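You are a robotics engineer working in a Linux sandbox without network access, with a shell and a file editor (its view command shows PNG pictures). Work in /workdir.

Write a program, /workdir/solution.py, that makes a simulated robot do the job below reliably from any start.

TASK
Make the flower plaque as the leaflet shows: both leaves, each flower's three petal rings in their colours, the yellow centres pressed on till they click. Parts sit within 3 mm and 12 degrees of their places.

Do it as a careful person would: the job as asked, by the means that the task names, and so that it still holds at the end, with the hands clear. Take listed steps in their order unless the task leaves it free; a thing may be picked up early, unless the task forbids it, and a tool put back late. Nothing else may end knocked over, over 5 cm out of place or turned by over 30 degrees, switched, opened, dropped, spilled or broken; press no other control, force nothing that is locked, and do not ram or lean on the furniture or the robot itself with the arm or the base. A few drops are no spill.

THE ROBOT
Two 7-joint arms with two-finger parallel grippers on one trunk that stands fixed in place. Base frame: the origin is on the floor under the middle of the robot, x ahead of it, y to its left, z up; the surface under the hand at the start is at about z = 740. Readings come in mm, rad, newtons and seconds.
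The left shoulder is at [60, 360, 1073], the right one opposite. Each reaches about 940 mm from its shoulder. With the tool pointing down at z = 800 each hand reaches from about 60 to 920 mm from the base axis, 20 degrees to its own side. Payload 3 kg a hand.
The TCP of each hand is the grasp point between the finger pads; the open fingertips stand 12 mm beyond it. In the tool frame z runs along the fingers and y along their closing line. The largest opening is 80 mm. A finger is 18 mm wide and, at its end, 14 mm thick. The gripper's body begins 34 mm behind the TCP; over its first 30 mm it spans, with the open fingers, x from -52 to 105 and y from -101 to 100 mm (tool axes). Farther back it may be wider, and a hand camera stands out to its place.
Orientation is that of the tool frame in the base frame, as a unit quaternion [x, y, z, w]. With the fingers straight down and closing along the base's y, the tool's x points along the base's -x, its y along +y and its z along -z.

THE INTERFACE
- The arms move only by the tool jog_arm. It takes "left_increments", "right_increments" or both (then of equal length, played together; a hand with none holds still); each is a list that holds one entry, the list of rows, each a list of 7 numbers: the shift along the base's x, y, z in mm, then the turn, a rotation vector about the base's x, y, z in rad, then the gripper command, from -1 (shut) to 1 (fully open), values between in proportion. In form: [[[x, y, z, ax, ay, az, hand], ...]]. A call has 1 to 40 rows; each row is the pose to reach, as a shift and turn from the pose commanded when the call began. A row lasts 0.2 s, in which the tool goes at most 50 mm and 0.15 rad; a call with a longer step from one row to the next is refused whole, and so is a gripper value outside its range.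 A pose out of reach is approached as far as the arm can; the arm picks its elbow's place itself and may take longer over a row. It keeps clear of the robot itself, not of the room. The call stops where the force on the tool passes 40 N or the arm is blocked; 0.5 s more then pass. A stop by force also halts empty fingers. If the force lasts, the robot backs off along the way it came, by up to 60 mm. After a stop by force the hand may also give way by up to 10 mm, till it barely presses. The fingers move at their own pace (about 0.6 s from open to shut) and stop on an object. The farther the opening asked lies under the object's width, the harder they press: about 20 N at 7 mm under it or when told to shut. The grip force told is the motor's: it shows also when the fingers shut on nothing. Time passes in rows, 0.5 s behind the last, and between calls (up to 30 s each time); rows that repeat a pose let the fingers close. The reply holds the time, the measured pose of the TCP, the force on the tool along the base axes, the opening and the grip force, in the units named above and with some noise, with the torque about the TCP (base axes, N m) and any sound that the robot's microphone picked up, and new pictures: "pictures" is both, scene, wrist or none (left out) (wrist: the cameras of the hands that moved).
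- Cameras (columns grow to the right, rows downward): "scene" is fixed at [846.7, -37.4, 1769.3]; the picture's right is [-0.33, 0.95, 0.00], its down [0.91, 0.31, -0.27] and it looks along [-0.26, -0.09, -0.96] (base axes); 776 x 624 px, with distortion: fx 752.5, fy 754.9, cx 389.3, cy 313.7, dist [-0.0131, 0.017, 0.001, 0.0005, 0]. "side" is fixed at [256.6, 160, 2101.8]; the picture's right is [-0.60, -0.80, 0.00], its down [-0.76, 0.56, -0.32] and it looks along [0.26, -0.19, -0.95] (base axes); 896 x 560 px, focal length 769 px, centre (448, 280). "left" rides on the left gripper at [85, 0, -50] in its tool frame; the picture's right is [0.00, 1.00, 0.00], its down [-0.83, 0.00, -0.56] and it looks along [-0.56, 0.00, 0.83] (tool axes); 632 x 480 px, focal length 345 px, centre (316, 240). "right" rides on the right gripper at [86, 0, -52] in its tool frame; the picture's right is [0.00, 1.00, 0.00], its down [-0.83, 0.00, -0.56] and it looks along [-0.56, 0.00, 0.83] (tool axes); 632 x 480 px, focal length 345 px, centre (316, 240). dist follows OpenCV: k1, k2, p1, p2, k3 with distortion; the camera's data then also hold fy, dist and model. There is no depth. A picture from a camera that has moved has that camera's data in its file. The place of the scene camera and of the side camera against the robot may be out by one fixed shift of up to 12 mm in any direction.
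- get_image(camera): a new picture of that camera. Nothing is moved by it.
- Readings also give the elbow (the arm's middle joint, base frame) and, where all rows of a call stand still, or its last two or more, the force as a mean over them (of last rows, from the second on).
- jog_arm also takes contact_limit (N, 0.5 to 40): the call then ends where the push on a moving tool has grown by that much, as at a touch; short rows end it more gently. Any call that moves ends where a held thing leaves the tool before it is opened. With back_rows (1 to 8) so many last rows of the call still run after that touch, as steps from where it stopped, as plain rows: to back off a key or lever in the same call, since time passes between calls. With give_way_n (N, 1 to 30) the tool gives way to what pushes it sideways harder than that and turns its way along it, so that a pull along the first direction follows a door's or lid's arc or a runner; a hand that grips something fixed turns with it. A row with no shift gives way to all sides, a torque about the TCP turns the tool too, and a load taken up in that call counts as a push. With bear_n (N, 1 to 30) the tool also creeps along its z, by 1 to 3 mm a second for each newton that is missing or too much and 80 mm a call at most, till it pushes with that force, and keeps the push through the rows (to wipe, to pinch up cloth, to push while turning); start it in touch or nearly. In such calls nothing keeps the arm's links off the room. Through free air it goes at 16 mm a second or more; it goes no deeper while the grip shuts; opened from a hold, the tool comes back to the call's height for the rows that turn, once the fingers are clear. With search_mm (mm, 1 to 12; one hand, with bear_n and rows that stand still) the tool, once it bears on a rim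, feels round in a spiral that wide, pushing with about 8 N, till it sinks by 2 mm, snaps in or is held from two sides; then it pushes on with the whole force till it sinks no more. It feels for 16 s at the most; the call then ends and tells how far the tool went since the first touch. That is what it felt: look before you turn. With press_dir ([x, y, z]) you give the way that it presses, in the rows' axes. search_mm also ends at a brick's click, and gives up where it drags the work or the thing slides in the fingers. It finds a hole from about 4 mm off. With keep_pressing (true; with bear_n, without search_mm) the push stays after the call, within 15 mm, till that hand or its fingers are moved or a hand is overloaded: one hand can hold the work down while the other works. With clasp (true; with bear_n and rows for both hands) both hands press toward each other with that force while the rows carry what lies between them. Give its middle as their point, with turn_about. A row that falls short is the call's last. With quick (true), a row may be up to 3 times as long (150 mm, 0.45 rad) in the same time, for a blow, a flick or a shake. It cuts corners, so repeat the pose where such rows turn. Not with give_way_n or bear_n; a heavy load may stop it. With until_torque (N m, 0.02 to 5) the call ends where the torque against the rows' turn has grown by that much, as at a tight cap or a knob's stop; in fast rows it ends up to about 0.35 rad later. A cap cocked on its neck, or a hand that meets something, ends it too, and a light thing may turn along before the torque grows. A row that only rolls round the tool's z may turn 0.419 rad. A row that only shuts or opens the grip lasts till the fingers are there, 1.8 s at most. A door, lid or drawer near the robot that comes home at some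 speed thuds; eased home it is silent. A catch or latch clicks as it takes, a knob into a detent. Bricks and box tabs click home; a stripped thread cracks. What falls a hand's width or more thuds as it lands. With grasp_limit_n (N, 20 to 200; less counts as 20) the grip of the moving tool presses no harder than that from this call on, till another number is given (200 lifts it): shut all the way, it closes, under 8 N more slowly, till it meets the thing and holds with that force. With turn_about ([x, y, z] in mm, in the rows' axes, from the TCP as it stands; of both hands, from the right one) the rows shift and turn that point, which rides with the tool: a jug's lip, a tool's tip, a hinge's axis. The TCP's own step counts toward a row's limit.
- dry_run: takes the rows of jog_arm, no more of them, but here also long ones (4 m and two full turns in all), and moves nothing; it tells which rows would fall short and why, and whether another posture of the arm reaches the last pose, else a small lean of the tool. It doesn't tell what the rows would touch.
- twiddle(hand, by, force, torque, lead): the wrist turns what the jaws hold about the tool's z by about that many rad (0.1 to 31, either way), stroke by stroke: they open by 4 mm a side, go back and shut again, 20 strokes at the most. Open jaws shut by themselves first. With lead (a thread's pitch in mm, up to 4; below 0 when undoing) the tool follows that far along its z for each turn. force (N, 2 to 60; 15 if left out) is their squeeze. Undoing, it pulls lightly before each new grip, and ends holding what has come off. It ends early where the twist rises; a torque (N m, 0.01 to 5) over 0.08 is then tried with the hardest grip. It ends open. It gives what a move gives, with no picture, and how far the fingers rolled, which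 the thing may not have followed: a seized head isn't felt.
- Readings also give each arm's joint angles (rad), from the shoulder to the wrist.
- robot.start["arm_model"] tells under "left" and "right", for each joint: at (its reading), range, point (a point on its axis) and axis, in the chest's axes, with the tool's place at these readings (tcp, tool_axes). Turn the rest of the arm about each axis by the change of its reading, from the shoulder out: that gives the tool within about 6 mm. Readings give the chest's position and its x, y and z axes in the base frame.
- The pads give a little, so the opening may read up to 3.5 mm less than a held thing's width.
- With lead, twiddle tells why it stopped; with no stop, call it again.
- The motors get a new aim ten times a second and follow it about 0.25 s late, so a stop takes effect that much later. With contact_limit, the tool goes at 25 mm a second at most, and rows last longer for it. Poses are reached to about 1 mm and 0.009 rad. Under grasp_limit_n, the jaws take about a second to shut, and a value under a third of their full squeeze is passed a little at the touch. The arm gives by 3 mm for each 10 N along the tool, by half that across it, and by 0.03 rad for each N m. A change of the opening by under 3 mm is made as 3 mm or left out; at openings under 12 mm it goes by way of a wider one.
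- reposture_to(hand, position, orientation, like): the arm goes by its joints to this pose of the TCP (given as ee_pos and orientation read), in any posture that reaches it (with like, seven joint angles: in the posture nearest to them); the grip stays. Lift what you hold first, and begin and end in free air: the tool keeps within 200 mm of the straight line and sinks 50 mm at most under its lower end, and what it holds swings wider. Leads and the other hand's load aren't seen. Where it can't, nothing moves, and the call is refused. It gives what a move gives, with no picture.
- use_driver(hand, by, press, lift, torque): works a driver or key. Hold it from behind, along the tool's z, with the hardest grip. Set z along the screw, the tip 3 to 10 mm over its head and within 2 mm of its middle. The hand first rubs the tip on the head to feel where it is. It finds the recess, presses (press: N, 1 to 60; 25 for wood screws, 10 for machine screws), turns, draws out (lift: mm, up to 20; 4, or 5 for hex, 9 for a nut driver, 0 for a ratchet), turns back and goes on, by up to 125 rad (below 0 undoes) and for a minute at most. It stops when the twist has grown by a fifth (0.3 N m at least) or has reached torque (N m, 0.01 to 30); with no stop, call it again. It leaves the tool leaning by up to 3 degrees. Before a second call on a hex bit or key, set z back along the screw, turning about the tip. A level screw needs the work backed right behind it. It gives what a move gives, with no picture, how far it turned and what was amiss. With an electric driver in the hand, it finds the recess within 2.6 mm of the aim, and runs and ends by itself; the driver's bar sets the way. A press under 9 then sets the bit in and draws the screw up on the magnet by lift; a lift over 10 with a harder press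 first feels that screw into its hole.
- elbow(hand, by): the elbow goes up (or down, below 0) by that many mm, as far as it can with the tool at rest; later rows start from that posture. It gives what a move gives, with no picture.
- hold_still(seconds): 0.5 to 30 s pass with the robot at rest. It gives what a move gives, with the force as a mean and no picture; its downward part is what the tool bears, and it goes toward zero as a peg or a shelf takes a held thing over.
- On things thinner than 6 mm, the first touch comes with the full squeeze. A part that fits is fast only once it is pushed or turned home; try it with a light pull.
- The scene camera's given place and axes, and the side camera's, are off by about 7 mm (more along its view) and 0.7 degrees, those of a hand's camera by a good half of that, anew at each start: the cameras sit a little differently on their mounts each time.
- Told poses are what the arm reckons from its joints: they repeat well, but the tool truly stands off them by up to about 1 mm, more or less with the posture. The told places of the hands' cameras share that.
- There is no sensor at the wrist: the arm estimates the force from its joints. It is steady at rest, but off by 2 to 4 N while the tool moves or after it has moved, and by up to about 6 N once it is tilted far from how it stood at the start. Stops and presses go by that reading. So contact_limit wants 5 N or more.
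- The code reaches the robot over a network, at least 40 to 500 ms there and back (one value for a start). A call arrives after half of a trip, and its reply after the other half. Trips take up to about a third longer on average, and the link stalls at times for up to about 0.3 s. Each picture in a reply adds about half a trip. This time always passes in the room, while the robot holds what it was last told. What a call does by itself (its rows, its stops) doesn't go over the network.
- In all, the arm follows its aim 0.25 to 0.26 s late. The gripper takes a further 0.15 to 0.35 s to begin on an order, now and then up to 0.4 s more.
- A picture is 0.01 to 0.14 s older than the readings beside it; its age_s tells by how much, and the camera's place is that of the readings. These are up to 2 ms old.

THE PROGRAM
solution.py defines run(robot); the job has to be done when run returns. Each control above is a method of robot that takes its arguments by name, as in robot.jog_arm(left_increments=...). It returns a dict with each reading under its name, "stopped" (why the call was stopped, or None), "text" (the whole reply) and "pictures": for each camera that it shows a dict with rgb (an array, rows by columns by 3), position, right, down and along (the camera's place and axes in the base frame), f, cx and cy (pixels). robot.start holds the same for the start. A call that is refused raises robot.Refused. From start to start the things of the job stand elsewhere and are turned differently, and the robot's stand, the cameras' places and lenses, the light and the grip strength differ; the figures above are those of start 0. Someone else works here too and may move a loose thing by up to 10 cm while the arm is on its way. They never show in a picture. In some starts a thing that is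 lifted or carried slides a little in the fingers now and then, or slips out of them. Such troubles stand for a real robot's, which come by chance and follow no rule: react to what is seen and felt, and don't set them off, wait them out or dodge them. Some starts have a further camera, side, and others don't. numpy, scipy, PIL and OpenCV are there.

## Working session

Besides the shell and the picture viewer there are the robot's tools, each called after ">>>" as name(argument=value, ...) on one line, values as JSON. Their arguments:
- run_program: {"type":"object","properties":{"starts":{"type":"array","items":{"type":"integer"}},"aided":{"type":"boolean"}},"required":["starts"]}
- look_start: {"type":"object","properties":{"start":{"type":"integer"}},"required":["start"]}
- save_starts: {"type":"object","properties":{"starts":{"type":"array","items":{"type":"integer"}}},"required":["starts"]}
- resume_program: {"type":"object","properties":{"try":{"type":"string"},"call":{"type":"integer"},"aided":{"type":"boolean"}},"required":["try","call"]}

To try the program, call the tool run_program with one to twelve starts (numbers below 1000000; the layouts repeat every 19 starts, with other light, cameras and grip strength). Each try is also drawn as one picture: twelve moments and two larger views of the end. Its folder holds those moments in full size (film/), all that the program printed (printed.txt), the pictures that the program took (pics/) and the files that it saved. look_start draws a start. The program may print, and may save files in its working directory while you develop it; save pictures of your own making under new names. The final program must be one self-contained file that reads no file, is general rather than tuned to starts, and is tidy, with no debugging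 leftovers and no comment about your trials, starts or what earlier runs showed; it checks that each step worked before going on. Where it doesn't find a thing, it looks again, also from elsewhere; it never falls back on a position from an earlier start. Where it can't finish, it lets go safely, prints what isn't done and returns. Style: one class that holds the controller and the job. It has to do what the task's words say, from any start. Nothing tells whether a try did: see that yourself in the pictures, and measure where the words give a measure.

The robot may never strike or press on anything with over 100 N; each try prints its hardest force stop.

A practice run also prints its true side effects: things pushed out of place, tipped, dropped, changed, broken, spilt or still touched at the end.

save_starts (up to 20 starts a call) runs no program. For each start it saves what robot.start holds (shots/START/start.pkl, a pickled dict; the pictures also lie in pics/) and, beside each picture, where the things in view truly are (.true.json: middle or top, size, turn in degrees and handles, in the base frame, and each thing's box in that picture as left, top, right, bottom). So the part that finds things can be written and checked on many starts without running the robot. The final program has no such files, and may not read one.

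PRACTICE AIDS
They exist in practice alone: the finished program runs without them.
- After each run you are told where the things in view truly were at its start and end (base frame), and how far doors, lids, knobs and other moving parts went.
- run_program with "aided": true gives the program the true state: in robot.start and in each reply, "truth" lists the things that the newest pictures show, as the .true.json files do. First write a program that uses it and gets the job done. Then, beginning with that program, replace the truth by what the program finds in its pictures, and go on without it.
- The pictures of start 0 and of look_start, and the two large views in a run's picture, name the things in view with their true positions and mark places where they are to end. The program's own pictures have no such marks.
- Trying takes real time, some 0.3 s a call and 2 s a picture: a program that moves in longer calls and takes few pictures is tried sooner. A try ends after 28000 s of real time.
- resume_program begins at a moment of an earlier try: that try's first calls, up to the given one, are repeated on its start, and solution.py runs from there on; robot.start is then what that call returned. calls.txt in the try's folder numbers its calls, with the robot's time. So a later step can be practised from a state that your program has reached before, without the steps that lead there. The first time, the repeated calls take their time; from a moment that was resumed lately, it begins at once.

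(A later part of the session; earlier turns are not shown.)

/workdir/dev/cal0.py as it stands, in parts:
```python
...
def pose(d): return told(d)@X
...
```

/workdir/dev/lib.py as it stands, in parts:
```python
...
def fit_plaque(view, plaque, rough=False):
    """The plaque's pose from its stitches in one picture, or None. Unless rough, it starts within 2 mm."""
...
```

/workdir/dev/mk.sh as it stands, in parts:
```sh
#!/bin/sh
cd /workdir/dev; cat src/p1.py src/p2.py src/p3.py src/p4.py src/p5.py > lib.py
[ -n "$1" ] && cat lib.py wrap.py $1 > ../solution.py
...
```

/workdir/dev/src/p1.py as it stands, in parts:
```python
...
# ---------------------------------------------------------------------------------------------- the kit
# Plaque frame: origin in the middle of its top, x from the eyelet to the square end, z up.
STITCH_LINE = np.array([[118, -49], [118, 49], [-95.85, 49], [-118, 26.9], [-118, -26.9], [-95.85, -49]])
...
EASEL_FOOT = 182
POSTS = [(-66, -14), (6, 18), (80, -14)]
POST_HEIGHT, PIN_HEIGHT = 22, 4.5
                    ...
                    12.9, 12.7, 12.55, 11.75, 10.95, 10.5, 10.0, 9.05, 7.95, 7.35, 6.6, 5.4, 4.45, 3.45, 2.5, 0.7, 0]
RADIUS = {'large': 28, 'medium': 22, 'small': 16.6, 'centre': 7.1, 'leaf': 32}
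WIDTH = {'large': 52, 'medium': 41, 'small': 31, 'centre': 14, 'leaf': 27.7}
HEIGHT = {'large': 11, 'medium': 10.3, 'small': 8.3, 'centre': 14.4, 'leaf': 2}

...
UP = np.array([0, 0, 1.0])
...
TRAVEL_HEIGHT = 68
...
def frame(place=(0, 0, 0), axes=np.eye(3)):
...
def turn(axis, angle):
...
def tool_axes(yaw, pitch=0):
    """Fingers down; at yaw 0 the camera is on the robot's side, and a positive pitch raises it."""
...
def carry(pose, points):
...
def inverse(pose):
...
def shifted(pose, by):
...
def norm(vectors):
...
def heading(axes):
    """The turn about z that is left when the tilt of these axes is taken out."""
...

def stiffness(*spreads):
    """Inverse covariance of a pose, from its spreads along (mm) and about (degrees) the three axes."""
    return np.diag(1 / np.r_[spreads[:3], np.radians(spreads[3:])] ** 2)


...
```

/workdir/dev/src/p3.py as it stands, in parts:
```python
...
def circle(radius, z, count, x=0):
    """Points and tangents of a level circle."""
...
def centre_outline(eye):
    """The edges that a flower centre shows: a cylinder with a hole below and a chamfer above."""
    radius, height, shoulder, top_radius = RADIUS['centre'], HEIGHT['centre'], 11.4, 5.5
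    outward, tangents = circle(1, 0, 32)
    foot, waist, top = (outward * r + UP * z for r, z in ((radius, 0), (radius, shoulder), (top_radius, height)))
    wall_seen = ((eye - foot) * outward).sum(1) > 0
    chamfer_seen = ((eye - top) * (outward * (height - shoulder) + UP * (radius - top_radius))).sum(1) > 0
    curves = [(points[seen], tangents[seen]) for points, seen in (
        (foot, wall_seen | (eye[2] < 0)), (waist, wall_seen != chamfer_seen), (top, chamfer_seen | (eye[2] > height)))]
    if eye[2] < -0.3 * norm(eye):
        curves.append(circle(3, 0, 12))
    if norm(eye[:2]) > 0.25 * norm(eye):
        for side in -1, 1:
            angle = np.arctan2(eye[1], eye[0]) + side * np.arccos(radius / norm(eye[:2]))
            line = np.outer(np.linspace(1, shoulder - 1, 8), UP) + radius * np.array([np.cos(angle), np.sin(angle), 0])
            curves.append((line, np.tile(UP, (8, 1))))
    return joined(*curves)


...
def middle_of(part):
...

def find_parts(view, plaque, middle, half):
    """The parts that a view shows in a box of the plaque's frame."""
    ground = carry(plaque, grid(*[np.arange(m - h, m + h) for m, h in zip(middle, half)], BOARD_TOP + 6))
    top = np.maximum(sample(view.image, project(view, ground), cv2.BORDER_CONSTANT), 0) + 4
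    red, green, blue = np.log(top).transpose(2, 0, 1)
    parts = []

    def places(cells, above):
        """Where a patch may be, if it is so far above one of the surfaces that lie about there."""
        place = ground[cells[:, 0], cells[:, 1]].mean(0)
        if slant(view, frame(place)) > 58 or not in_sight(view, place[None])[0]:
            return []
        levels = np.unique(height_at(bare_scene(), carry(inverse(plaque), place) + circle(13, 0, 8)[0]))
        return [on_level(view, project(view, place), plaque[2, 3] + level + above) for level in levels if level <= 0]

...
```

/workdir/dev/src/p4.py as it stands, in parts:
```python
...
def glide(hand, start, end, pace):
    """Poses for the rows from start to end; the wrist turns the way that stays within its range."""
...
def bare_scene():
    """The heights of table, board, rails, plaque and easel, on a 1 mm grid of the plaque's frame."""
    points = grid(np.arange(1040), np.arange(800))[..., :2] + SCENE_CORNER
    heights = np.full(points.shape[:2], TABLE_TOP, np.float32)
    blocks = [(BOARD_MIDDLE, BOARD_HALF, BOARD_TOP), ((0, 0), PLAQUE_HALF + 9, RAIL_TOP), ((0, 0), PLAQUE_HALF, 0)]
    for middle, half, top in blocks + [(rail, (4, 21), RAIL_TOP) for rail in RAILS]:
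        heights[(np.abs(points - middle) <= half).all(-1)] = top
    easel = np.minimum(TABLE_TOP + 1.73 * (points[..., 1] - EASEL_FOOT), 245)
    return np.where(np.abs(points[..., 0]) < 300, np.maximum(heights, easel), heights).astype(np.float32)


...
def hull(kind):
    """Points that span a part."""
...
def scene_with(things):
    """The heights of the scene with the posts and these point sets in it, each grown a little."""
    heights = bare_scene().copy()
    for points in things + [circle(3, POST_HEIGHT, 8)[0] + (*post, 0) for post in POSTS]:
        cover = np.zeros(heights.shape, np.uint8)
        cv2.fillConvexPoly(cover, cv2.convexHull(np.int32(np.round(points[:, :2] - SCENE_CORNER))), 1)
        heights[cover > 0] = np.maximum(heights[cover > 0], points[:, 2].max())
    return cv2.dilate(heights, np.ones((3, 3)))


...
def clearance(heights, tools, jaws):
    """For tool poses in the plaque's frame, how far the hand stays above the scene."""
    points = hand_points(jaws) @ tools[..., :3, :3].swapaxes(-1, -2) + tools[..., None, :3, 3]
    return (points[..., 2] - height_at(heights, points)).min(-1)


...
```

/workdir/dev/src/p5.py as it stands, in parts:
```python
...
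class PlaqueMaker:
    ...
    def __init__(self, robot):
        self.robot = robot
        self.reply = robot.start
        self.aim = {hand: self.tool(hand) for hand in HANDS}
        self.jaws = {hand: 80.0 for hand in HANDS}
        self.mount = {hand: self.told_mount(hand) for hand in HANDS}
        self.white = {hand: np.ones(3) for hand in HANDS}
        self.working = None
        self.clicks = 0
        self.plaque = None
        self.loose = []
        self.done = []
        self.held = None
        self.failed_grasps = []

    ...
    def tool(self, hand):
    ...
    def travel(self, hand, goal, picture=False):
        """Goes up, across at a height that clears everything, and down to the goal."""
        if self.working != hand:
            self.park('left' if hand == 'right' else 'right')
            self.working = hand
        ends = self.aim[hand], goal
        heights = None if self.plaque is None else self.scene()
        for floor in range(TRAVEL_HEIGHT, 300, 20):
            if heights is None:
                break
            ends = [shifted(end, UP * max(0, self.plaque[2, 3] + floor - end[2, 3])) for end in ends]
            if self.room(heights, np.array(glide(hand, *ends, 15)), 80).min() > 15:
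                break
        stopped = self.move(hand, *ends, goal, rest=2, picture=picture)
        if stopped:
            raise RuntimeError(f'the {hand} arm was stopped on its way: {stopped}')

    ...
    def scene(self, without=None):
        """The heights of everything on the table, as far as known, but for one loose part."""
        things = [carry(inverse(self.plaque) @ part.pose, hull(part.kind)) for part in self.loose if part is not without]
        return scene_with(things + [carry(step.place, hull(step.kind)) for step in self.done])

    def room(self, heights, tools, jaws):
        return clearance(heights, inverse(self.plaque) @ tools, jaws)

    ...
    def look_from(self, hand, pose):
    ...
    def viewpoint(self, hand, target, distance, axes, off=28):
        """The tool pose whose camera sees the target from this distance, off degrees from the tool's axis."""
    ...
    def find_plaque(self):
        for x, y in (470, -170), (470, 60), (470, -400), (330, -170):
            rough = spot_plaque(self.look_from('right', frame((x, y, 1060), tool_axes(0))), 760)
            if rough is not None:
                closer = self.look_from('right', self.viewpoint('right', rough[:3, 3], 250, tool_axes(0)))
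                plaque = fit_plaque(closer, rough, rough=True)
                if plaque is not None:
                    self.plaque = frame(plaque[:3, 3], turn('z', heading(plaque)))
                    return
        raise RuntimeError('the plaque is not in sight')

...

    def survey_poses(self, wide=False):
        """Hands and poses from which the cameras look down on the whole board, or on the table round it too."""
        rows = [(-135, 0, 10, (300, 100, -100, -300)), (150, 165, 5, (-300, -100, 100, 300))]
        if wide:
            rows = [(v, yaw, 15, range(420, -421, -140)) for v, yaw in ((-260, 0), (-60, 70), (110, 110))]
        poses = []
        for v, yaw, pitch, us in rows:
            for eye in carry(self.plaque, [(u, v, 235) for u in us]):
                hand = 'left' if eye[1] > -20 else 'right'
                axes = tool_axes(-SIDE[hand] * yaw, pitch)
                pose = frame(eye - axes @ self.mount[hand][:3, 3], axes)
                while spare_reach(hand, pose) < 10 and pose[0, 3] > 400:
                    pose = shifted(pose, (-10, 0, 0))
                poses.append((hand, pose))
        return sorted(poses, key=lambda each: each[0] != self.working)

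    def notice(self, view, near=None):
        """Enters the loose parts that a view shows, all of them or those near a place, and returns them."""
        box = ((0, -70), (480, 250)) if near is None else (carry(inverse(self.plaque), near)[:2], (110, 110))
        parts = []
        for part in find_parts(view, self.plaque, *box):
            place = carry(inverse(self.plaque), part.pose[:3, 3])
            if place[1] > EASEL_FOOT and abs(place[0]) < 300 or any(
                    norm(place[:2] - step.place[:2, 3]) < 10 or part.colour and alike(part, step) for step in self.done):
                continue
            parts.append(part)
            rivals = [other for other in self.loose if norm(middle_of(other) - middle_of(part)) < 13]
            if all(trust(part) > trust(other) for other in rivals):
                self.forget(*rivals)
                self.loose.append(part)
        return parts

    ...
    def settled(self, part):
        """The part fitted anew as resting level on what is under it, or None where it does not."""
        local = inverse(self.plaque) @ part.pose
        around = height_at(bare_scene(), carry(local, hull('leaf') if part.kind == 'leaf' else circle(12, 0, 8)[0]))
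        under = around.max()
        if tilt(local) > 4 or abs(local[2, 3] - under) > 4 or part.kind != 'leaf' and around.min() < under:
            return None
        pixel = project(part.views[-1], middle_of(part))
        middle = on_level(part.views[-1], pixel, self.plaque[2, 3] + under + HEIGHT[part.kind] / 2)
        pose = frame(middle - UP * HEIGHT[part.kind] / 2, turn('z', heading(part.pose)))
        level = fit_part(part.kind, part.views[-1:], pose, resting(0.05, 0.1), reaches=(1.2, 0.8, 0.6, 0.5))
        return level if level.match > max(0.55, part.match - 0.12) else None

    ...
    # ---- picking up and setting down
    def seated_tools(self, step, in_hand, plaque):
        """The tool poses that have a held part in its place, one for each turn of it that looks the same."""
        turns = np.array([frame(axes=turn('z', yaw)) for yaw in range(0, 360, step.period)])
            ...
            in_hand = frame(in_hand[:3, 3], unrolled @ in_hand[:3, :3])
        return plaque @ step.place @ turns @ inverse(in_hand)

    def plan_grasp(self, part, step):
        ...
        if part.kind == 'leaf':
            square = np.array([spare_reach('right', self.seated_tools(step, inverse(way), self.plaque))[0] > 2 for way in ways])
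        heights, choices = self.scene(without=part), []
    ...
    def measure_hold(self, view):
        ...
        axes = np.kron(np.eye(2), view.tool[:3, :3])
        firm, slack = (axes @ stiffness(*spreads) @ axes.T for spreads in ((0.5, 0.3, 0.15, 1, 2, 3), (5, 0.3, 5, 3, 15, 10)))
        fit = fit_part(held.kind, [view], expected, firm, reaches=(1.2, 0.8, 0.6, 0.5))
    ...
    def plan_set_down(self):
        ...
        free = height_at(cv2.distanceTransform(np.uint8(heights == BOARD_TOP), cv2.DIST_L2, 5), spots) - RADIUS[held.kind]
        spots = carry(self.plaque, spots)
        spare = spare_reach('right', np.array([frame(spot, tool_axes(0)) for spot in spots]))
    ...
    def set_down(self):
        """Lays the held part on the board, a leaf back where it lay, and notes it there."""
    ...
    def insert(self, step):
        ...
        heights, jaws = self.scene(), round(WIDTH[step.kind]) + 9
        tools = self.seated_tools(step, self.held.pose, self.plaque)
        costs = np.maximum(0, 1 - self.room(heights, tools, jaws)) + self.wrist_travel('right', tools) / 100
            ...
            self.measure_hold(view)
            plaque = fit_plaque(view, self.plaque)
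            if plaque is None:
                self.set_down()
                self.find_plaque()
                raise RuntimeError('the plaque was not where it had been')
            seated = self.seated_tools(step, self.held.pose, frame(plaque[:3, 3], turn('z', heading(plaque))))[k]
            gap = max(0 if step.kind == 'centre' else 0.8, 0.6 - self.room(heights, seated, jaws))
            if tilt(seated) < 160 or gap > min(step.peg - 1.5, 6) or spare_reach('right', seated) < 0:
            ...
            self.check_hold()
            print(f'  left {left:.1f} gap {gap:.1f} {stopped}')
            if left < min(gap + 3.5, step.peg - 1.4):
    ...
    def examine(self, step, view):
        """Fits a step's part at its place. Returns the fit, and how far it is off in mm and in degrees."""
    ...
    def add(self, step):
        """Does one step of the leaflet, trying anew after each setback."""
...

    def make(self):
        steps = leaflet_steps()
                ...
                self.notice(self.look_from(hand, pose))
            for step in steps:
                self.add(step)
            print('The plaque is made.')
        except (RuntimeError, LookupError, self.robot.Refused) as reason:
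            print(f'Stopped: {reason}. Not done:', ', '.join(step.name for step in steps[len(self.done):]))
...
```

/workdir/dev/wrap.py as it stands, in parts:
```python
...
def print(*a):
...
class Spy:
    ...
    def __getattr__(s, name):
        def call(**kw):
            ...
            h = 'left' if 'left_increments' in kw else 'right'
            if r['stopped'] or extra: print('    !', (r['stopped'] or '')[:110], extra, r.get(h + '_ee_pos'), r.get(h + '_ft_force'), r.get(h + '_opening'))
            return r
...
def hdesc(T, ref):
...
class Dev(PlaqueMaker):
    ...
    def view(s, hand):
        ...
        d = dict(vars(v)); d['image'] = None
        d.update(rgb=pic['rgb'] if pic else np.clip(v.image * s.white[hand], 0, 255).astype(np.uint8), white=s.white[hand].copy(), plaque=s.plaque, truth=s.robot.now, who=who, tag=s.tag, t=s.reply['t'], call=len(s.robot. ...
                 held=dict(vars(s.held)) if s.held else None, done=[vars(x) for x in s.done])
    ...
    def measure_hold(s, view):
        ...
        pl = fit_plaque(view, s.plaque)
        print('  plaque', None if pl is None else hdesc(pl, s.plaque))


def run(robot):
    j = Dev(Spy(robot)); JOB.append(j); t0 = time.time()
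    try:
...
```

```bash
cd /workdir/dev; python - <<'E'
import re
def sub(f,a,b,n=1):
    s=open(f).read(); assert s.count(a)>=1,(f,a); assert n==0 or s.count(a)==n,(f,a,s.count(a)); open(f,'w').write(s.replace(a,b))
sub('src/p1.py',"'centre': 7.1, 'leaf': 32}","'centre': 7.05, 'leaf': 32}")
sub('src/p1.py',"'centre': 14.4, 'leaf': 2}","'centre': 14.2, 'leaf': 2}")
sub('src/p3.py',"HEIGHT['centre'], 11.4, 5.5","HEIGHT['centre'], 11.3, 5.5")
sub('src/p3.py',"((radius, 0), (radius, shoulder)","((radius, 0.7), (radius, shoulder)")
sub('src/p3.py',"circle(3, 0, 12)","circle(3, 0.7, 12)")
sub('src/p3.py','''def find_parts(view, plaque, middle, half):
    """The parts that a view shows in a box of the plaque's frame."""
    ground = carry(plaque,''','''def find_parts(view, board, middle, half):
    """The parts that a view shows in a box of the board's frame."""
    ground = carry(board,''')
sub('src/p3.py',"carry(inverse(plaque), place)","carry(inverse(board), place)")
sub('src/p3.py',"plaque[2, 3] + level + above","board[2, 3] + level + above")
sub('src/p1.py',"# Plaque frame: origin in the middle of its top, x from the eyelet to the square end, z up.",
"# Plaque frame: origin in the middle of its top, x from the eyelet to the square end, z up. The plaque has some\n# play between its rails; the board's frame is that of the plaque as it is first found.")
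sub('src/p4.py',"1 mm grid of the plaque's frame","1 mm grid of the board's frame")
sub('src/p4.py',"For tool poses in the plaque's frame","For tool poses in the board's frame")
sub('src/p4.py','''"""The heights of the scene with the posts and these point sets in it, each grown a little."""''','''"""The heights of the scene with these point sets in it, each grown a little."""''')
sub('src/p4.py',"for points in things + [circle(3, POST_HEIGHT, 8)[0] + (*post, 0) for post in POSTS]:","for points in things:")
f='src/p5.py'
sub(f,"        self.plaque = None\n","        self.board = None\n        self.plaque = None\n")
sub(f,'''        ends = self.aim[hand], goal
        heights = None if self.plaque is None else self.scene()
        for floor in range(TRAVEL_HEIGHT, 300, 20):
            if heights is None:
                break
            ends = [shifted(end, UP * max(0, self.plaque[2, 3] + floor - end[2, 3])) for end in ends]
            if self.room(heights, np.array(glide(hand, *ends, 15)), 80).min() > 15:
                break
''','''        ends = self.aim[hand], goal
        if self.board is not None:
            heights = self.scene()
            for floor in self.board[2, 3] + np.arange(TRAVEL_HEIGHT, 300, 20):
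                ends = [shifted(end, UP * max(0, floor - end[2, 3])) for end in ends]
                if self.room(heights, np.array(glide(hand, *ends, 15)), 80).min() > 15:
                    break
''')
sub(f,'''        things = [carry(inverse(self.plaque) @ part.pose, hull(part.kind)) for part in self.loose if part is not without]
        return scene_with(things + [carry(step.place, hull(step.kind)) for step in self.done])
''','''        things = [carry(part.pose, hull(part.kind)) for part in self.loose if part is not without]
        things += [carry(self.plaque @ step.place, hull(step.kind)) for step in self.done]
        things += [carry(self.plaque, circle(3, POST_HEIGHT, 8)[0] + (*post, 0)) for post in POSTS]
        return scene_with([carry(inverse(self.board), points) for points in things])
''')
sub(f,"clearance(heights, inverse(self.plaque) @ tools, jaws)","clearance(heights, inverse(self.board) @ tools, jaws)")
sub(f,"                    self.plaque = frame(plaque[:3, 3], turn('z', heading(plaque)))\n                    return\n","                    self.plaque = levelled(plaque)\n                    return\n")
sub(f,"            self.plaque = frame(plaque[:3, 3], turn('z', heading(plaque)))\n\n","            self.board = self.plaque = levelled(plaque)\n\n")
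sub(f,"for eye in carry(self.plaque, [(u, v, 235)","for eye in carry(self.board, [(u, v, 235)")
sub(f,"(carry(inverse(self.plaque), near)[:2], (110, 110))","(carry(inverse(self.board), near)[:2], (110, 110))")
sub(f,'''        for part in find_parts(view, self.plaque, *box):
            place = carry(inverse(self.plaque), part.pose[:3, 3])
            if place[1] > EASEL_FOOT and abs(place[0]) < 300 or any(
''','''        for part in find_parts(view, self.board, *box):
            (u, v, _), place = (carry(inverse(origin), part.pose[:3, 3]) for origin in (self.board, self.plaque))
            if v > EASEL_FOOT and abs(u) < 300 or any(
''')
sub(f,"local = inverse(self.plaque) @ part.pose","local = inverse(self.board) @ part.pose")
sub(f,"pixel, self.plaque[2, 3] + under","pixel, self.board[2, 3] + under")
sub(f,"spots = carry(self.plaque, spots)","spots = carry(self.board, spots)")
sub(f,"((0.5, 0.3, 0.15, 1, 2, 3), (5, 0.3, 5, 3, 15, 10))","((0.4, 0.3, 0.3, 1.5, 1, 3), (5, 0.3, 5, 3, 15, 10))")
sub(f,'''            plaque = fit_plaque(view, self.plaque)
            if plaque is None:
                self.set_down()
                self.find_plaque()
                raise RuntimeError('the plaque was not where it had been')
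            seated = self.seated_tools(step, self.held.pose, frame(plaque[:3, 3], turn('z', heading(plaque))))[k]
''','''            if not self.follow_plaque(view):
                self.set_down()
                self.find_plaque()
                raise RuntimeError('the plaque was not where it had been')
            seated = self.seated_tools(step, self.held.pose)[k]
''')
sub(f,"self.seated_tools(step, self.held.pose, self.plaque)","self.seated_tools(step, self.held.pose)")
sub(f,"self.seated_tools(step, inverse(way), self.plaque)","self.seated_tools(step, inverse(way))")
sub(f,"def seated_tools(self, step, in_hand, plaque):","def seated_tools(self, step, in_hand):")
sub(f,"return plaque @ step.place @ turns","return self.plaque @ step.place @ turns")
sub(f,'''    def survey_poses(''','''    def follow_plaque(self, view):
        """Notes where a close view shows the plaque now. Returns whether it showed."""
        plaque = fit_plaque(view, self.plaque)
        if plaque is not None:
            self.plaque = frame((*plaque[:2, 3], self.board[2, 3]), turn('z', heading(plaque)))
        return plaque is not None

    def survey_poses(''')
sub(f,'''        plaque = fit_plaque(view, self.plaque)
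        place = (self.plaque if plaque is None else plaque) @ step.place
''','''        self.follow_plaque(view)
        place = self.plaque @ step.place
''')
sub(f,'''            for step in steps:
                self.add(step)
            print('The plaque is made.')
''','''            for step in steps:
                self.add(step)
            self.review()
''')
sub(f,'''    def make(self):''','''    def review(self):
        """Looks the finished plaque over, and says what is amiss."""
        amiss = []
        self.jaws['right'] = 80
        views = [self.look_from('right', self.viewpoint('right', carry(self.plaque, (*post, 10)), 150, tool_axes(0, 15), 22))
                 for post in POSTS]
        for step in self.done:
            view = min(views, key=lambda each: norm(each.camera[:3, 3] - carry(self.plaque, step.place[:3, 3])))
            fit, distance, angle = self.examine(step, view)
            print(f'{step.name}: {distance:.1f} mm and {angle:.1f} degrees off its place, match {fit.match:.2f}')
            if fit.match < 0.3 or distance > 3 or angle > 12:
                amiss.append(step.name)
        print('Not as the leaflet shows: ' + ', '.join(amiss) if amiss else 'The plaque is made.')

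    def make(self):''')
sub('src/p1.py','''def stiffness(''','''def levelled(pose):
    return frame(pose[:3, 3], turn('z', heading(pose)))


def stiffness(''')
sub('wrap.py',"print('  plaque', None if pl is None else hdesc(pl, s.plaque))","""print('  plaque', None if pl is None else hdesc(pl, s.plaque))
        if s.robot.now:
            P = Record(kind=s.held.kind, pose=view.tool @ s.held.pose); m = middle_of(P)
            t = min(s.robot.now, key=lambda t: norm(np.array(t['centre']) - m))
            print('  truth-est (tool axes)', (np.array(t['centre']) - m - UP * (760 - s.board[2, 3])) @ view.tool[:3, :3], t.get('tilt'))""")
sub('wrap.py',"plaque=s.plaque, truth","plaque=s.plaque, board=s.board, truth")
sub('wrap.py',"(r['stopped'] or '')[:110]","(r['stopped'] or '').replace('stopped in ', '').replace('the force on the tool changed by as much as was asked', 'contact').split(';')[0][:90]")
sub(f,"print(f'  left {left:.1f} gap {gap:.1f} {stopped}')","print(f'  left {left:.1f} gap {gap:.1f} aim {x} {y}')")
E
./mk.sh none.py; python -c "import lib"
```

```text
(no output)
```

>>> run_program(starts=[0,5,16,9], aided=true)

```text
start 0: the program ran to its end; ended at 634 s after 222 calls; force stops 0; side effects: none; picture: runs/010_start0/film.png
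truly, at the start (base frame, mm): die-cut leaf middle [768.0, -75.0, 757.0], turned -87.0 degrees; die-cut leaf middle [768.0, -185.0, 757.0], turned -94.0 degrees; large pink petal ring middle [676.0, -397.0, 754.0], turned -3.0 degrees; large cream petal ring middle [763.0, 155.0, 754.0], turned -6.0 degrees; large purple petal ring middle [726.0, 41.0, 754.0], turned 172.0 degrees; medium cream petal ring middle [529.0, -85.0, 750.0], turned 110.0 degrees; medium purple petal ring middle [642.0, -322.0, 753.0], turned 55.0 degrees; medium pink petal ring middle [785.0, -396.0, 753.0], turned -58.0 degrees; small purple petal ring middle [814.0, -270.0, 752.0], turned 113.0 degrees; small pink petal ring middle [526.0, 42.0, 746.0], turned 160.0 degrees; small cream petal ring middle [608.0, -402.0, 752.0], turned -4.0 degrees; flower centre middle [577.0, -273.0, 755.0], turned -2.0 degrees; flower centre middle [547.0, 166.0, 755.0], turned -32.0 degrees; flower centre middle [619.0, 75.0, 755.0], turned -161.0 degrees; tag-shaped plaque middle [663.0, -130.0, 765.0], turned -90.0 degrees; flower project board middle [675.0, -130.0, 748.0], turned -90.0 degrees
truly, at the end (base frame, mm): die-cut leaf middle [694.0, -75.0, 761.0], turned 75.0 degrees; die-cut leaf middle [632.0, -144.0, 761.0], turned 98.0 degrees; large pink petal ring middle [650.0, -63.0, 766.0], turned 30.0 degrees; large cream petal ring middle [682.0, -135.0, 766.0], turned -19.0 degrees; large purple petal ring middle [650.0, -209.0, 766.0], turned 172.0 degrees; medium cream petal ring middle [650.0, -63.0, 770.0], turned 120.0 degrees; medium purple petal ring middle [682.0, -135.0, 770.0], turned 71.0 degrees; medium pink petal ring middle [649.0, -209.0, 770.0], turned -38.0 degrees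; small purple petal ring middle [649.0, -63.0, 774.0], turned 150.0 degrees; small pink petal ring middle [682.0, -135.0, 774.0], turned 161.0 degrees; small cream petal ring middle [649.0, -209.0, 774.0], turned 52.0 degrees; flower centre middle [681.0, -135.0, 783.0], turned 9.0 degrees; flower centre middle [649.0, -209.0, 783.0], turned -70.0 degrees; flower centre middle [650.0, -63.0, 783.0], turned -161.0 degrees
steps done 14 real 590 cpu 36

start 5: the program ran to its end; ended at 658 s after 239 calls; force stops 0; side effects: none; picture: runs/010_start5/film.png
truly, at the start (base frame, mm): die-cut leaf middle [718.0, -125.0, 757.0], turned -87.0 degrees; die-cut leaf middle [718.0, -235.0, 757.0], turned -94.0 degrees; large pink petal ring middle [678.0, -507.0, 750.0], turned -118.0 degrees; large cream petal ring middle [516.0, 145.0, 752.0], turned -8.0 degrees; large purple petal ring middle [683.0, 26.0, 754.0], turned 129.0 degrees; medium cream petal ring middle [695.0, 138.0, 753.0], turned -126.0 degrees; medium purple petal ring middle [480.0, -174.0, 751.0], turned 146.0 degrees; medium pink petal ring middle [473.0, -508.0, 746.0], turned -61.0 degrees; small purple petal ring middle [755.0, -379.0, 752.0], turned -164.0 degrees; small pink petal ring middle [586.0, -4.0, 752.0], turned 110.0 degrees; small cream petal ring middle [516.0, -429.0, 752.0], turned -18.0 degrees; flower centre middle [502.0, -226.0, 755.0], turned 105.0 degrees; flower centre middle [524.0, 84.0, 755.0], turned 140.0 degrees; flower centre middle [464.0, -136.0, 747.0], turned -147.0 degrees; tag-shaped plaque middle [613.0, -180.0, 765.0], turned -90.0 degrees; flower project board middle [625.0, -180.0, 748.0], turned -90.0 degrees
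truly, at the end (base frame, mm): die-cut leaf middle [644.0, -127.0, 761.0], turned 75.0 degrees; die-cut leaf middle [581.0, -197.0, 761.0], turned 98.0 degrees; large pink petal ring middle [600.0, -115.0, 766.0], turned -90.0 degrees; large cream petal ring middle [631.0, -187.0, 766.0], turned -19.0 degrees; large purple petal ring middle [599.0, -261.0, 766.0], turned 112.0 degrees; medium cream petal ring middle [599.0, -115.0, 770.0], turned -120.0 degrees; medium purple petal ring middle [631.0, -187.0, 770.0], turned 131.0 degrees; medium pink petal ring middle [599.0, -261.0, 770.0], turned -38.0 degrees; small purple petal ring middle [599.0, -115.0, 774.0], turned -150.0 degrees; small pink petal ring middle [631.0, -187.0, 774.0], turned 101.0 degrees; small cream petal ring middle [599.0, -261.0, 774.0], turned -8.0 degrees; flower centre middle [502.0, -226.0, 755.0], turned 105.0 degrees; flower centre middle [524.0, 84.0, 755.0], turned 140.0 degrees; flower centre middle [464.0, -136.0, 747.0], turned -147.0 degrees
steps done 11 real 601 cpu 49

start 16: the program ran to its end; ended at 637 s after 269 calls; force stops 0; side effects: none; picture: runs/010_start16/film.png
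truly, at the start (base frame, mm): die-cut leaf middle [818.0, -175.0, 757.0], turned -87.0 degrees; die-cut leaf middle [818.0, -285.0, 757.0], turned -94.0 degrees; large pink petal ring middle [674.0, -558.0, 750.0], turned 161.0 degrees; large cream petal ring middle [660.0, 51.0, 754.0], turned 43.0 degrees; large purple petal ring middle [821.0, -66.0, 754.0], turned 109.0 degrees; medium cream petal ring middle [869.0, 37.0, 751.0], turned 60.0 degrees; medium purple petal ring middle [784.0, -556.0, 750.0], turned 2.0 degrees; medium pink petal ring middle [857.0, -494.0, 753.0], turned 167.0 degrees; small purple petal ring middle [846.0, -372.0, 752.0], turned 105.0 degrees; small pink petal ring middle [750.0, -54.0, 752.0], turned -10.0 degrees; small cream petal ring middle [603.0, -541.0, 752.0], turned -90.0 degrees; flower centre middle [623.0, -87.0, 755.0], turned 67.0 degrees; flower centre middle [587.0, -225.0, 755.0], turned -180.0 degrees; flower centre middle [598.0, -494.0, 755.0], turned -56.0 degrees; tag-shaped plaque middle [713.0, -230.0, 765.0], turned -90.0 degrees; flower project board middle [725.0, -230.0, 748.0], turned -90.0 degrees
truly, at the end (base frame, mm): die-cut leaf middle [744.0, -176.0, 761.0], turned 75.0 degrees; die-cut leaf middle [682.0, -246.0, 761.0], turned 98.0 degrees; large pink petal ring middle [700.0, -164.0, 766.0], turned 150.0 degrees; large cream petal ring middle [732.0, -237.0, 766.0], turned 41.0 degrees; large purple petal ring middle [700.0, -311.0, 766.0], turned 52.0 degrees; medium cream petal ring middle [700.0, -164.0, 770.0], turned 60.0 degrees; medium purple petal ring middle [732.0, -237.0, 770.0], turned 11.0 degrees; medium pink petal ring middle [699.0, -310.0, 770.0], turned -158.0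 degrees; small purple petal ring middle [700.0, -165.0, 774.0], turned 150.0 degrees; small pink petal ring middle [732.0, -236.0, 774.0], turned -19.0 degrees; small cream petal ring middle [700.0, -310.0, 774.0], turned -68.0 degrees; flower centre middle [700.0, -164.0, 783.0], turned 67.0 degrees; flower centre middle [732.0, -236.0, 783.0], turned 171.0 degrees; flower centre middle [700.0, -310.0, 783.0], turned -35.0 degrees
steps done 14 real 631 cpu 44

start 9: the program ran to its end; ended at 707 s after 241 calls; force stops 0; side effects: none; picture: runs/010_start9/film.png
truly, at the start (base frame, mm): die-cut leaf middle [768.0, -125.0, 757.0], turned -87.0 degrees; die-cut leaf middle [768.0, -235.0, 757.0], turned -94.0 degrees; large pink petal ring middle [556.0, -375.0, 754.0], turned 116.0 degrees; large cream petal ring middle [806.0, 81.0, 754.0], turned 104.0 degrees; large purple petal ring middle [785.0, -26.0, 754.0], turned 63.0 degrees; medium cream petal ring middle [579.0, 119.0, 753.0], turned 119.0 degrees; medium purple petal ring middle [526.0, -207.0, 749.0], turned 175.0 degrees; medium pink petal ring middle [730.0, -434.0, 753.0], turned 80.0 degrees; small purple petal ring middle [820.0, -179.0, 749.0], turned -177.0 degrees; small pink petal ring middle [544.0, 49.0, 752.0], turned -148.0 degrees; small cream petal ring middle [550.0, -458.0, 752.0], turned -149.0 degrees; flower centre middle [548.0, -270.0, 755.0], turned -133.0 degrees; flower centre middle [524.0, -84.0, 747.0], turned -154.0 degrees; flower centre middle [747.0, -484.0, 755.0], turned 25.0 degrees; tag-shaped plaque middle [663.0, -180.0, 765.0], turned -90.0 degrees; flower project board middle [675.0, -180.0, 748.0], turned -90.0 degrees
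truly, at the end (base frame, mm): die-cut leaf middle [694.0, -126.0, 761.0], turned 75.0 degrees; die-cut leaf middle [632.0, -196.0, 761.0], turned 98.0 degrees; large pink petal ring middle [650.0, -114.0, 766.0], turned 150.0 degrees; large cream petal ring middle [682.0, -186.0, 766.0], turned 101.0 degrees; large purple petal ring middle [650.0, -260.0, 766.0], turned 52.0 degrees; medium cream petal ring middle [650.0, -113.0, 770.0], turned 121.0 degrees; medium purple petal ring middle [681.0, -186.0, 770.0], turned -169.0 degrees; medium pink petal ring middle [650.0, -260.0, 770.0], turned 82.0 degrees; small purple petal ring middle [650.0, -113.0, 774.0], turned 150.0 degrees; small pink petal ring middle [682.0, -186.0, 774.0], turned -139.0 degrees; small cream petal ring middle [650.0, -260.0, 774.0], turned -128.0 degrees; flower centre middle [682.0, -185.0, 783.0], turned -142.0 degrees; flower centre middle [650.0, -114.0, 783.0], turned -175.0 degrees; flower centre middle [650.0, -260.0, 783.0], turned 48.0 degrees
steps done 14 real 645 cpu 39
```

```bash
ls /workdir/runs
```

```text
002_start0
004_start0
005_start0
006_start0
007_start16
007_start5
008_start10
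009_start10
010_start0
010_start16
010_start5
010_start9
```

```bash
cd /workdir/runs; sed -n '/== centre 1/,$p' 010_start5/log.txt | cut -c1-200 | head -40; for s in 0 16 9; do echo ---- $s; grep -v -e survey -e plaque -e calib 010_start$s/log.txt | grep -e '!' -e ': ' -e 'set down' -e 'aim [^0]' -e 'aim 0 [^0]' | cut -c1-160; done
```

```text
[460s c175 v74] == centre 1
[475s c179 v77]   inspect centre None [ 464.52 -136.71  747.1 ] yaw 123.0 tilt 89.2 m 0.71 nv 3
[475s c179 v77] centre 1: there is no room or reach to take it
[488s c183 v80]   inspect centre None [ 464.5  -136.96  747.37] yaw 122.0 tilt 88.6 m 0.76 nv 3
[488s c183 v80] centre 1: there is no room or reach to take it
[500s c187 v83]   inspect centre None [ 464.59 -136.85  747.32] yaw 122.5 tilt 88.0 m 0.79 nv 3
[500s c187 v83] centre 1: there is no room or reach to take it
[512s c191 v86]   inspect centre None [ 464.74 -136.87  747.1 ] yaw 123.4 tilt 89.5 m 0.75 nv 3
[512s c191 v86] centre 1: there is no room or reach to take it
[525s c195 v89]   inspect centre None [ 464.61 -136.63  747.05] yaw 123.2 tilt 88.0 m 0.77 nv 3
[525s c195 v89] centre 1: there is no room or reach to take it
[537s c199 v92]   inspect centre None [ 464.56 -137.03  747.45] yaw 123.1 tilt 89.1 m 0.81 nv 3
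[537s c199 v92] centre 1: there is no room or reach to take it
[550s c203 v95]   inspect centre None [ 464.43 -136.65  747.15] yaw 122.8 tilt 88.1 m 0.80 nv 3
[550s c203 v95] centre 1: there is no room or reach to take it
[562s c207 v98]   inspect centre None [ 464.46 -136.76  747.43] yaw 122.9 tilt 89.4 m 0.79 nv 3
[562s c207 v98] centre 1: there is no room or reach to take it
[574s c211 v101]   inspect centre None [ 464.65 -136.74  747.28] yaw 123.4 tilt 89.1 m 0.78 nv 3
[574s c211 v101] centre 1: there is no room or reach to take it
[587s c215 v104]   inspect centre None [ 464.54 -136.8   747.28] yaw 123.2 tilt 89.4 m 0.77 nv 3
[587s c215 v104] centre 1: there is no room or reach to take it
[599s c219 v107]   inspect centre None [ 464.63 -136.56  747.32] yaw 122.5 tilt 87.8 m 0.79 nv 3
[599s c219 v107] centre 1: there is no room or reach to take it
[611s c223 v110]   inspect centre None [ 464.48 -136.91  747.28] yaw 123.5 tilt 89.5 m 0.79 nv 3
[611s c223 v110] centre 1: there is no room or reach to take it
[624s c227 v113]   inspect centre None [ 464.67 -136.76  747.28] yaw 123.6 tilt 88.7 m 0.80 nv 3
[624s c227 v113] centre 1: there is no room or reach to take it
[636s c231 v116]   inspect centre None [ 464.57 -136.84  747.31] yaw 123.2 tilt 89.4 m 0.81 nv 3
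[636s c231 v116] centre 1: there is no room or reach to take it
[648s c235 v119]   inspect centre None [ 464.42 -136.53  747.23] yaw 122.4 tilt 88.3 m 0.80 nv 3
[648s c235 v119] centre 1: there is no room or reach to take it
[650s c236 v119] Stopped: it failed time after time. Not done: centre 1, centre 2, centre 3
---- 0
[144s c37 v24] leaf 1: 0.6 mm and 0.9 degrees off its place, match 0.87
[176s c50 v28] leaf 2: 0.9 mm and 2.4 degrees off its place, match 0.79
[208s c62 v32] the large pink ring: 0.5 mm and 0.3 degrees off its place, match 0.89
[240s c71 v34]   set down at [603.29 140.2  748.66] tilt 0 lean 0
[287s c89 v38] the large cream ring: 0.3 mm and 0.1 degrees off its place, match 0.87
[318s c101 v42] the large purple ring: 0.4 mm and 0.4 degrees off its place, match 0.93
[354s c114 v47] the medium cream ring: 0.3 mm and 0.2 degrees off its place, match 0.91
[384s c126 v51] the medium purple ring: 0.3 mm and 0.5 degrees off its place, match 0.92
[414s c138 v55] the medium pink ring: 0.2 mm and 0.3 degrees off its place, match 0.89
[452s c151 v60] the small purple ring: 0.4 mm and 0.8 degrees off its place, match 0.90
[487s c164 v65] the small pink ring: 0.6 mm and 0.7 degrees off its place, match 0.91
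[517s c176 v69] the small cream ring: 0.7 mm and 0.4 degrees off its place, match 0.93
[540s c186 v72]     ! row 10 (right hand): contact ['heard: snap'] [649.3, -63.7, 793.4] [0.2, 0.5, -0.1] 13.6
[574s c200 v75]     ! row 9 (right hand): contact ['heard: snap'] [681.1, -135.6, 793.9] [0.1, 0.0, 0.0] 13.2
[606s c213 v78]     ! row 8 (right hand): contact [] [649.5, -209.1, 795.7] [-0.3, 0.4, 1.2] 12.8
[609s c214 v78]     ! row 11 (right hand): contact ['heard: snap'] [649.3, -209.2, 794.3] [-0.4, -0.3, 0.6] 12.8
[629s c221 v81] leaf 1: 1.2 mm and 3.4 degrees off its place, match 0.84
[629s c221 v81] leaf 2: 1.2 mm and 2.2 degrees off its place, match 0.92
[629s c221 v81] the large pink ring: 0.4 mm and 1.6 degrees off its place, match 0.49
[629s c221 v81] the large cream ring: 0.3 mm and 0.8 degrees off its place, match 0.45
[629s c221 v81] the large purple ring: 0.4 mm and 0.9 degrees off its place, match 0.54
[629s c221 v81] the medium cream ring: 0.3 mm and 1.1 degrees off its place, match 0.58
[629s c221 v81] the medium purple ring: 0.2 mm and 1.1 degrees off its place, match 0.54
[629s c221 v81] the medium pink ring: 0.2 mm and 0.5 degrees off its place, match 0.55
[629s c221 v81] the small purple ring: 0.4 mm and 1.3 degrees off its place, match 0.83
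[629s c221 v81] the small pink ring: 0.9 mm and 1.4 degrees off its place, match 0.84
[629s c221 v81] the small cream ring: 0.8 mm and 0.7 degrees off its place, match 0.81
[629s c221 v81] centre 1: 1.6 mm and 1.2 degrees off its place, match 0.79
[629s c221 v81] centre 2: 1.9 mm and 0.5 degrees off its place, match 0.87
[629s c221 v81] centre 3: 1.0 mm and 0.8 degrees off its place, match 0.90
---- 16
[124s c37 v24] leaf 1: 0.7 mm and 1.0 degrees off its place, match 0.90
[150s c50 v28] leaf 2: 0.7 mm and 1.1 degrees off its place, match 0.87
[185s c64 v33] the large pink ring: 0.2 mm and 0.3 degrees off its place, match 0.95
[210s c76 v37] the large cream ring: 0.4 mm and 0.2 degrees off its place, match 0.88
[236s c88 v41] the large purple ring: 0.5 mm and 0.1 degrees off its place, match 0.95
[265s c98 v44]   set down at [703.01  -0.02 752.09] tilt 24 lean 48
[305s c117 v48] the medium cream ring: 0.6 mm and 0.2 degrees off its place, match 0.92
[313s c120 v50]     !  ['right hand out of reach, approached as far as the arm can: row 5 (row 5: joint 1 at its end (1 is at the shoulder); short by 4.0 mm and
[316s c120 v51] the medium purple ring: the arm falls short of it
[316s c121 v51]     !  ['right hand out of reach, approached as far as the arm can: row 2 (row 2: joint 1 at its end (1 is at the shoulder); short by 8.0 mm and
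[323s c124 v53]     !  ['right hand out of reach, approached as far as the arm can: row 13 (row 13: joint 1 at its end (1 is at the shoulder); short by 2.0 mm a
[327s c124 v54] the medium purple ring: the arm falls short of it
[327s c125 v54]     !  ['right hand out of reach, approached as far as the arm can: row 2 (row 2: joint 1 at its end (1 is at the shoulder); short by 10.0 mm an
[337s c128 v56]     !  ['right hand out of reach, approached as far as the arm can: row 9 (row 9: joint 1 at its end (1 is at the shoulder); short by 4.0 mm and
[341s c128 v57] the medium purple ring: the arm falls short of it
[341s c129 v57]     !  ['right hand out of reach, approached as far as the arm can: row 2 (row 2: joint 1 at its end (1 is at the shoulder); short by 10.0 mm an
[348s c132 v59]     !  ['right hand out of reach, approached as far as the arm can: row 8 (row 8: joint 1 at its end (1 is at the shoulder); short by 6.0 mm and
[351s c132 v60] the medium purple ring: the arm falls short of it
[351s c133 v60]     !  ['right hand out of reach, approached as far as the arm can: row 1 (row 1: joint 1 at its end (1 is at the shoulder); short by 3.0 mm and
[369s c140 v63]   set down at [ 782.89 -500.04  748.84] tilt 0 lean 40
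[401s c157 v67] the medium purple ring: 0.6 mm and 0.2 degrees off its place, match 0.94
[404s c159 v68]     !  ['right hand out of reach, approached as far as the arm can: row 6 (row 6: joint 1 at its end (1 is at the shoulder); short by 2.0 mm and
[406s c160 v69]     !  ['right hand out of reach, approached as far as the arm can: row 3 (row 3: joint 1 at its end (1 is at the shoulder); short by 3.0 mm and
[409s c160 v70] the medium pink ring: the arm falls short of it
[413s c163 v71]     !  ['right hand out of reach, approached as far as the arm can: row 7 (row 7: joint 1 at its end (1 is at the shoulder); short by 2.0 mm and
[418s c165 v73]     !  ['right hand out of reach, approached as far as the arm can: row 2 (row 2: joint 1 at its end (1 is at the shoulder); short by 13.0 mm an
[419s c166 v73]     !  ['right hand out of reach, approached as far as the arm can: row 5 (row 5: joint 1 at its end (1 is at the shoulder); short by 4.0 mm and
[422s c167 v73] the medium pink ring: it is not between the fingers
[461s c184 v79] the medium pink ring: 0.7 mm and 0.3 degrees off its place, match 0.95
[486s c196 v83] the small purple ring: 0.5 mm and 0.6 degrees off its place, match 0.92
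[508s c208 v87] the small pink ring: 0.5 mm and 0.4 degrees off its place, match 0.95
[536s c221 v92] the small cream ring: 0.2 mm and 0.4 degrees off its place, match 0.94
[554s c231 v95]     ! row 9 (right hand): contact ['heard: snap'] [699.1, -164.6, 793.8] [3.3, -0.5, -1.6] 12.8
[589s c247 v100]     !  ['heard: snap'] [731.5, -236.8, 793.2] [1.7, -0.6, 8.9] 13.0
[616s c261 v103]     ! row 9 (right hand): contact ['heard: snap'] [699.7, -310.4, 794.2] [1.0, -1.2, 0.3] 12.8
[633s c268 v106] leaf 1: 0.8 mm and 4.1 degrees off its place, match 0.85
[633s c268 v106] leaf 2: 0.9 mm and 2.3 degrees off its place, match 0.91
[633s c268 v106] the large pink ring: 0.5 mm and 0.3 degrees off its place, match 0.50
[633s c268 v106] the large cream ring: 0.8 mm and 0.9 degrees off its place, match 0.49
[633s c268 v106] the large purple ring: 0.8 mm and 1.1 degrees off its place, match 0.49
[633s c268 v106] the medium cream ring: 0.5 mm and 1.2 degrees off its place, match 0.60
[633s c268 v106] the medium purple ring: 0.3 mm and 1.6 degrees off its place, match 0.57
[633s c268 v106] the medium pink ring: 0.9 mm and 2.0 degrees off its place, match 0.57
[633s c268 v106] the small purple ring: 0.5 mm and 1.2 degrees off its place, match 0.86
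[633s c268 v106] the small pink ring: 1.1 mm and 1.3 degrees off its place, match 0.83
[633s c268 v106] the small cream ring: 0.6 mm and 0.8 degrees off its place, match 0.86
[633s c268 v106] centre 1: 1.5 mm and 0.8 degrees off its place, match 0.91
[633s c268 v106] centre 2: 0.7 mm and 0.3 degrees off its place, match 0.95
[633s c268 v106] centre 3: 1.6 mm and 0.5 degrees off its place, match 0.96
---- 9
[148s c37 v24] leaf 1: 0.4 mm and 0.1 degrees off its place, match 0.87
[181s c50 v28] leaf 2: 0.7 mm and 1.2 degrees off its place, match 0.88
[212s c62 v32] the large pink ring: 0.3 mm and 0.1 degrees off its place, match 0.93
[248s c72 v35]   set down at [653.05  70.   748.54] tilt 0 lean 8
[297s c90 v39] the large cream ring: 0.2 mm and 0.0 degrees off its place, match 0.94
[343s c105 v45] the large purple ring: 0.3 mm and 0.1 degrees off its place, match 0.94
[376s c117 v49] the medium cream ring: 0.4 mm and 0.5 degrees off its place, match 0.93
[412s c130 v54] the medium purple ring: 0.4 mm and 0.3 degrees off its place, match 0.92
[443s c142 v58] the medium pink ring: 0.2 mm and 0.2 degrees off its place, match 0.93
[470s c150 v61]   set down at [ 772.68 -340.11  750.99] tilt 18 lean 46
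[510s c167 v65] the small purple ring: 0.3 mm and 0.5 degrees off its place, match 0.92
[545s c180 v70] the small pink ring: 0.5 mm and 0.1 degrees off its place, match 0.95
[575s c192 v74] the small cream ring: 0.4 mm and 0.5 degrees off its place, match 0.95
[612s c205 v79]     ! row 9 (right hand): contact ['heard: snap'] [648.7, -113.6, 793.2] [-0.3, -0.3, 1.0] 13.2
[646s c219 v82]     ! row 8 (right hand): contact ['heard: snap'] [681.4, -185.7, 793.5] [-0.6, -2.8, 0.7] 13.4
[677s c232 v85]     ! row 8 (right hand): contact [] [649.7, -259.9, 795.6] [0.6, -1.3, 1.3] 12.7
[680s c233 v85]     ! row 10 (right hand): contact ['heard: snap'] [649.7, -260.0, 794.5] [0.7, -1.0, 1.6] 12.7
[702s c240 v88] leaf 1: 1.5 mm and 3.4 degrees off its place, match 0.90
[702s c240 v88] leaf 2: 1.2 mm and 2.5 degrees off its place, match 0.92
[702s c240 v88] the large pink ring: 0.2 mm and 0.3 degrees off its place, match 0.55
[702s c240 v88] the large cream ring: 0.4 mm and 0.4 degrees off its place, match 0.56
[702s c240 v88] the large purple ring: 0.4 mm and 0.8 degrees off its place, match 0.56
[702s c240 v88] the medium cream ring: 0.2 mm and 1.1 degrees off its place, match 0.61
[702s c240 v88] the medium purple ring: 0.3 mm and 2.2 degrees off its place, match 0.61
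[702s c240 v88] the medium pink ring: 0.4 mm and 1.3 degrees off its place, match 0.62
[702s c240 v88] the small purple ring: 0.6 mm and 1.1 degrees off its place, match 0.84
[702s c240 v88] the small pink ring: 0.9 mm and 1.2 degrees off its place, match 0.87
[702s c240 v88] the small cream ring: 0.5 mm and 1.5 degrees off its place, match 0.87
[702s c240 v88] centre 1: 1.9 mm and 1.0 degrees off its place, match 0.92
[702s c240 v88] centre 2: 0.7 mm and 0.5 degrees off its place, match 0.93
[702s c240 v88] centre 3: 1.4 mm and 0.2 degrees off its place, match 0.94
```

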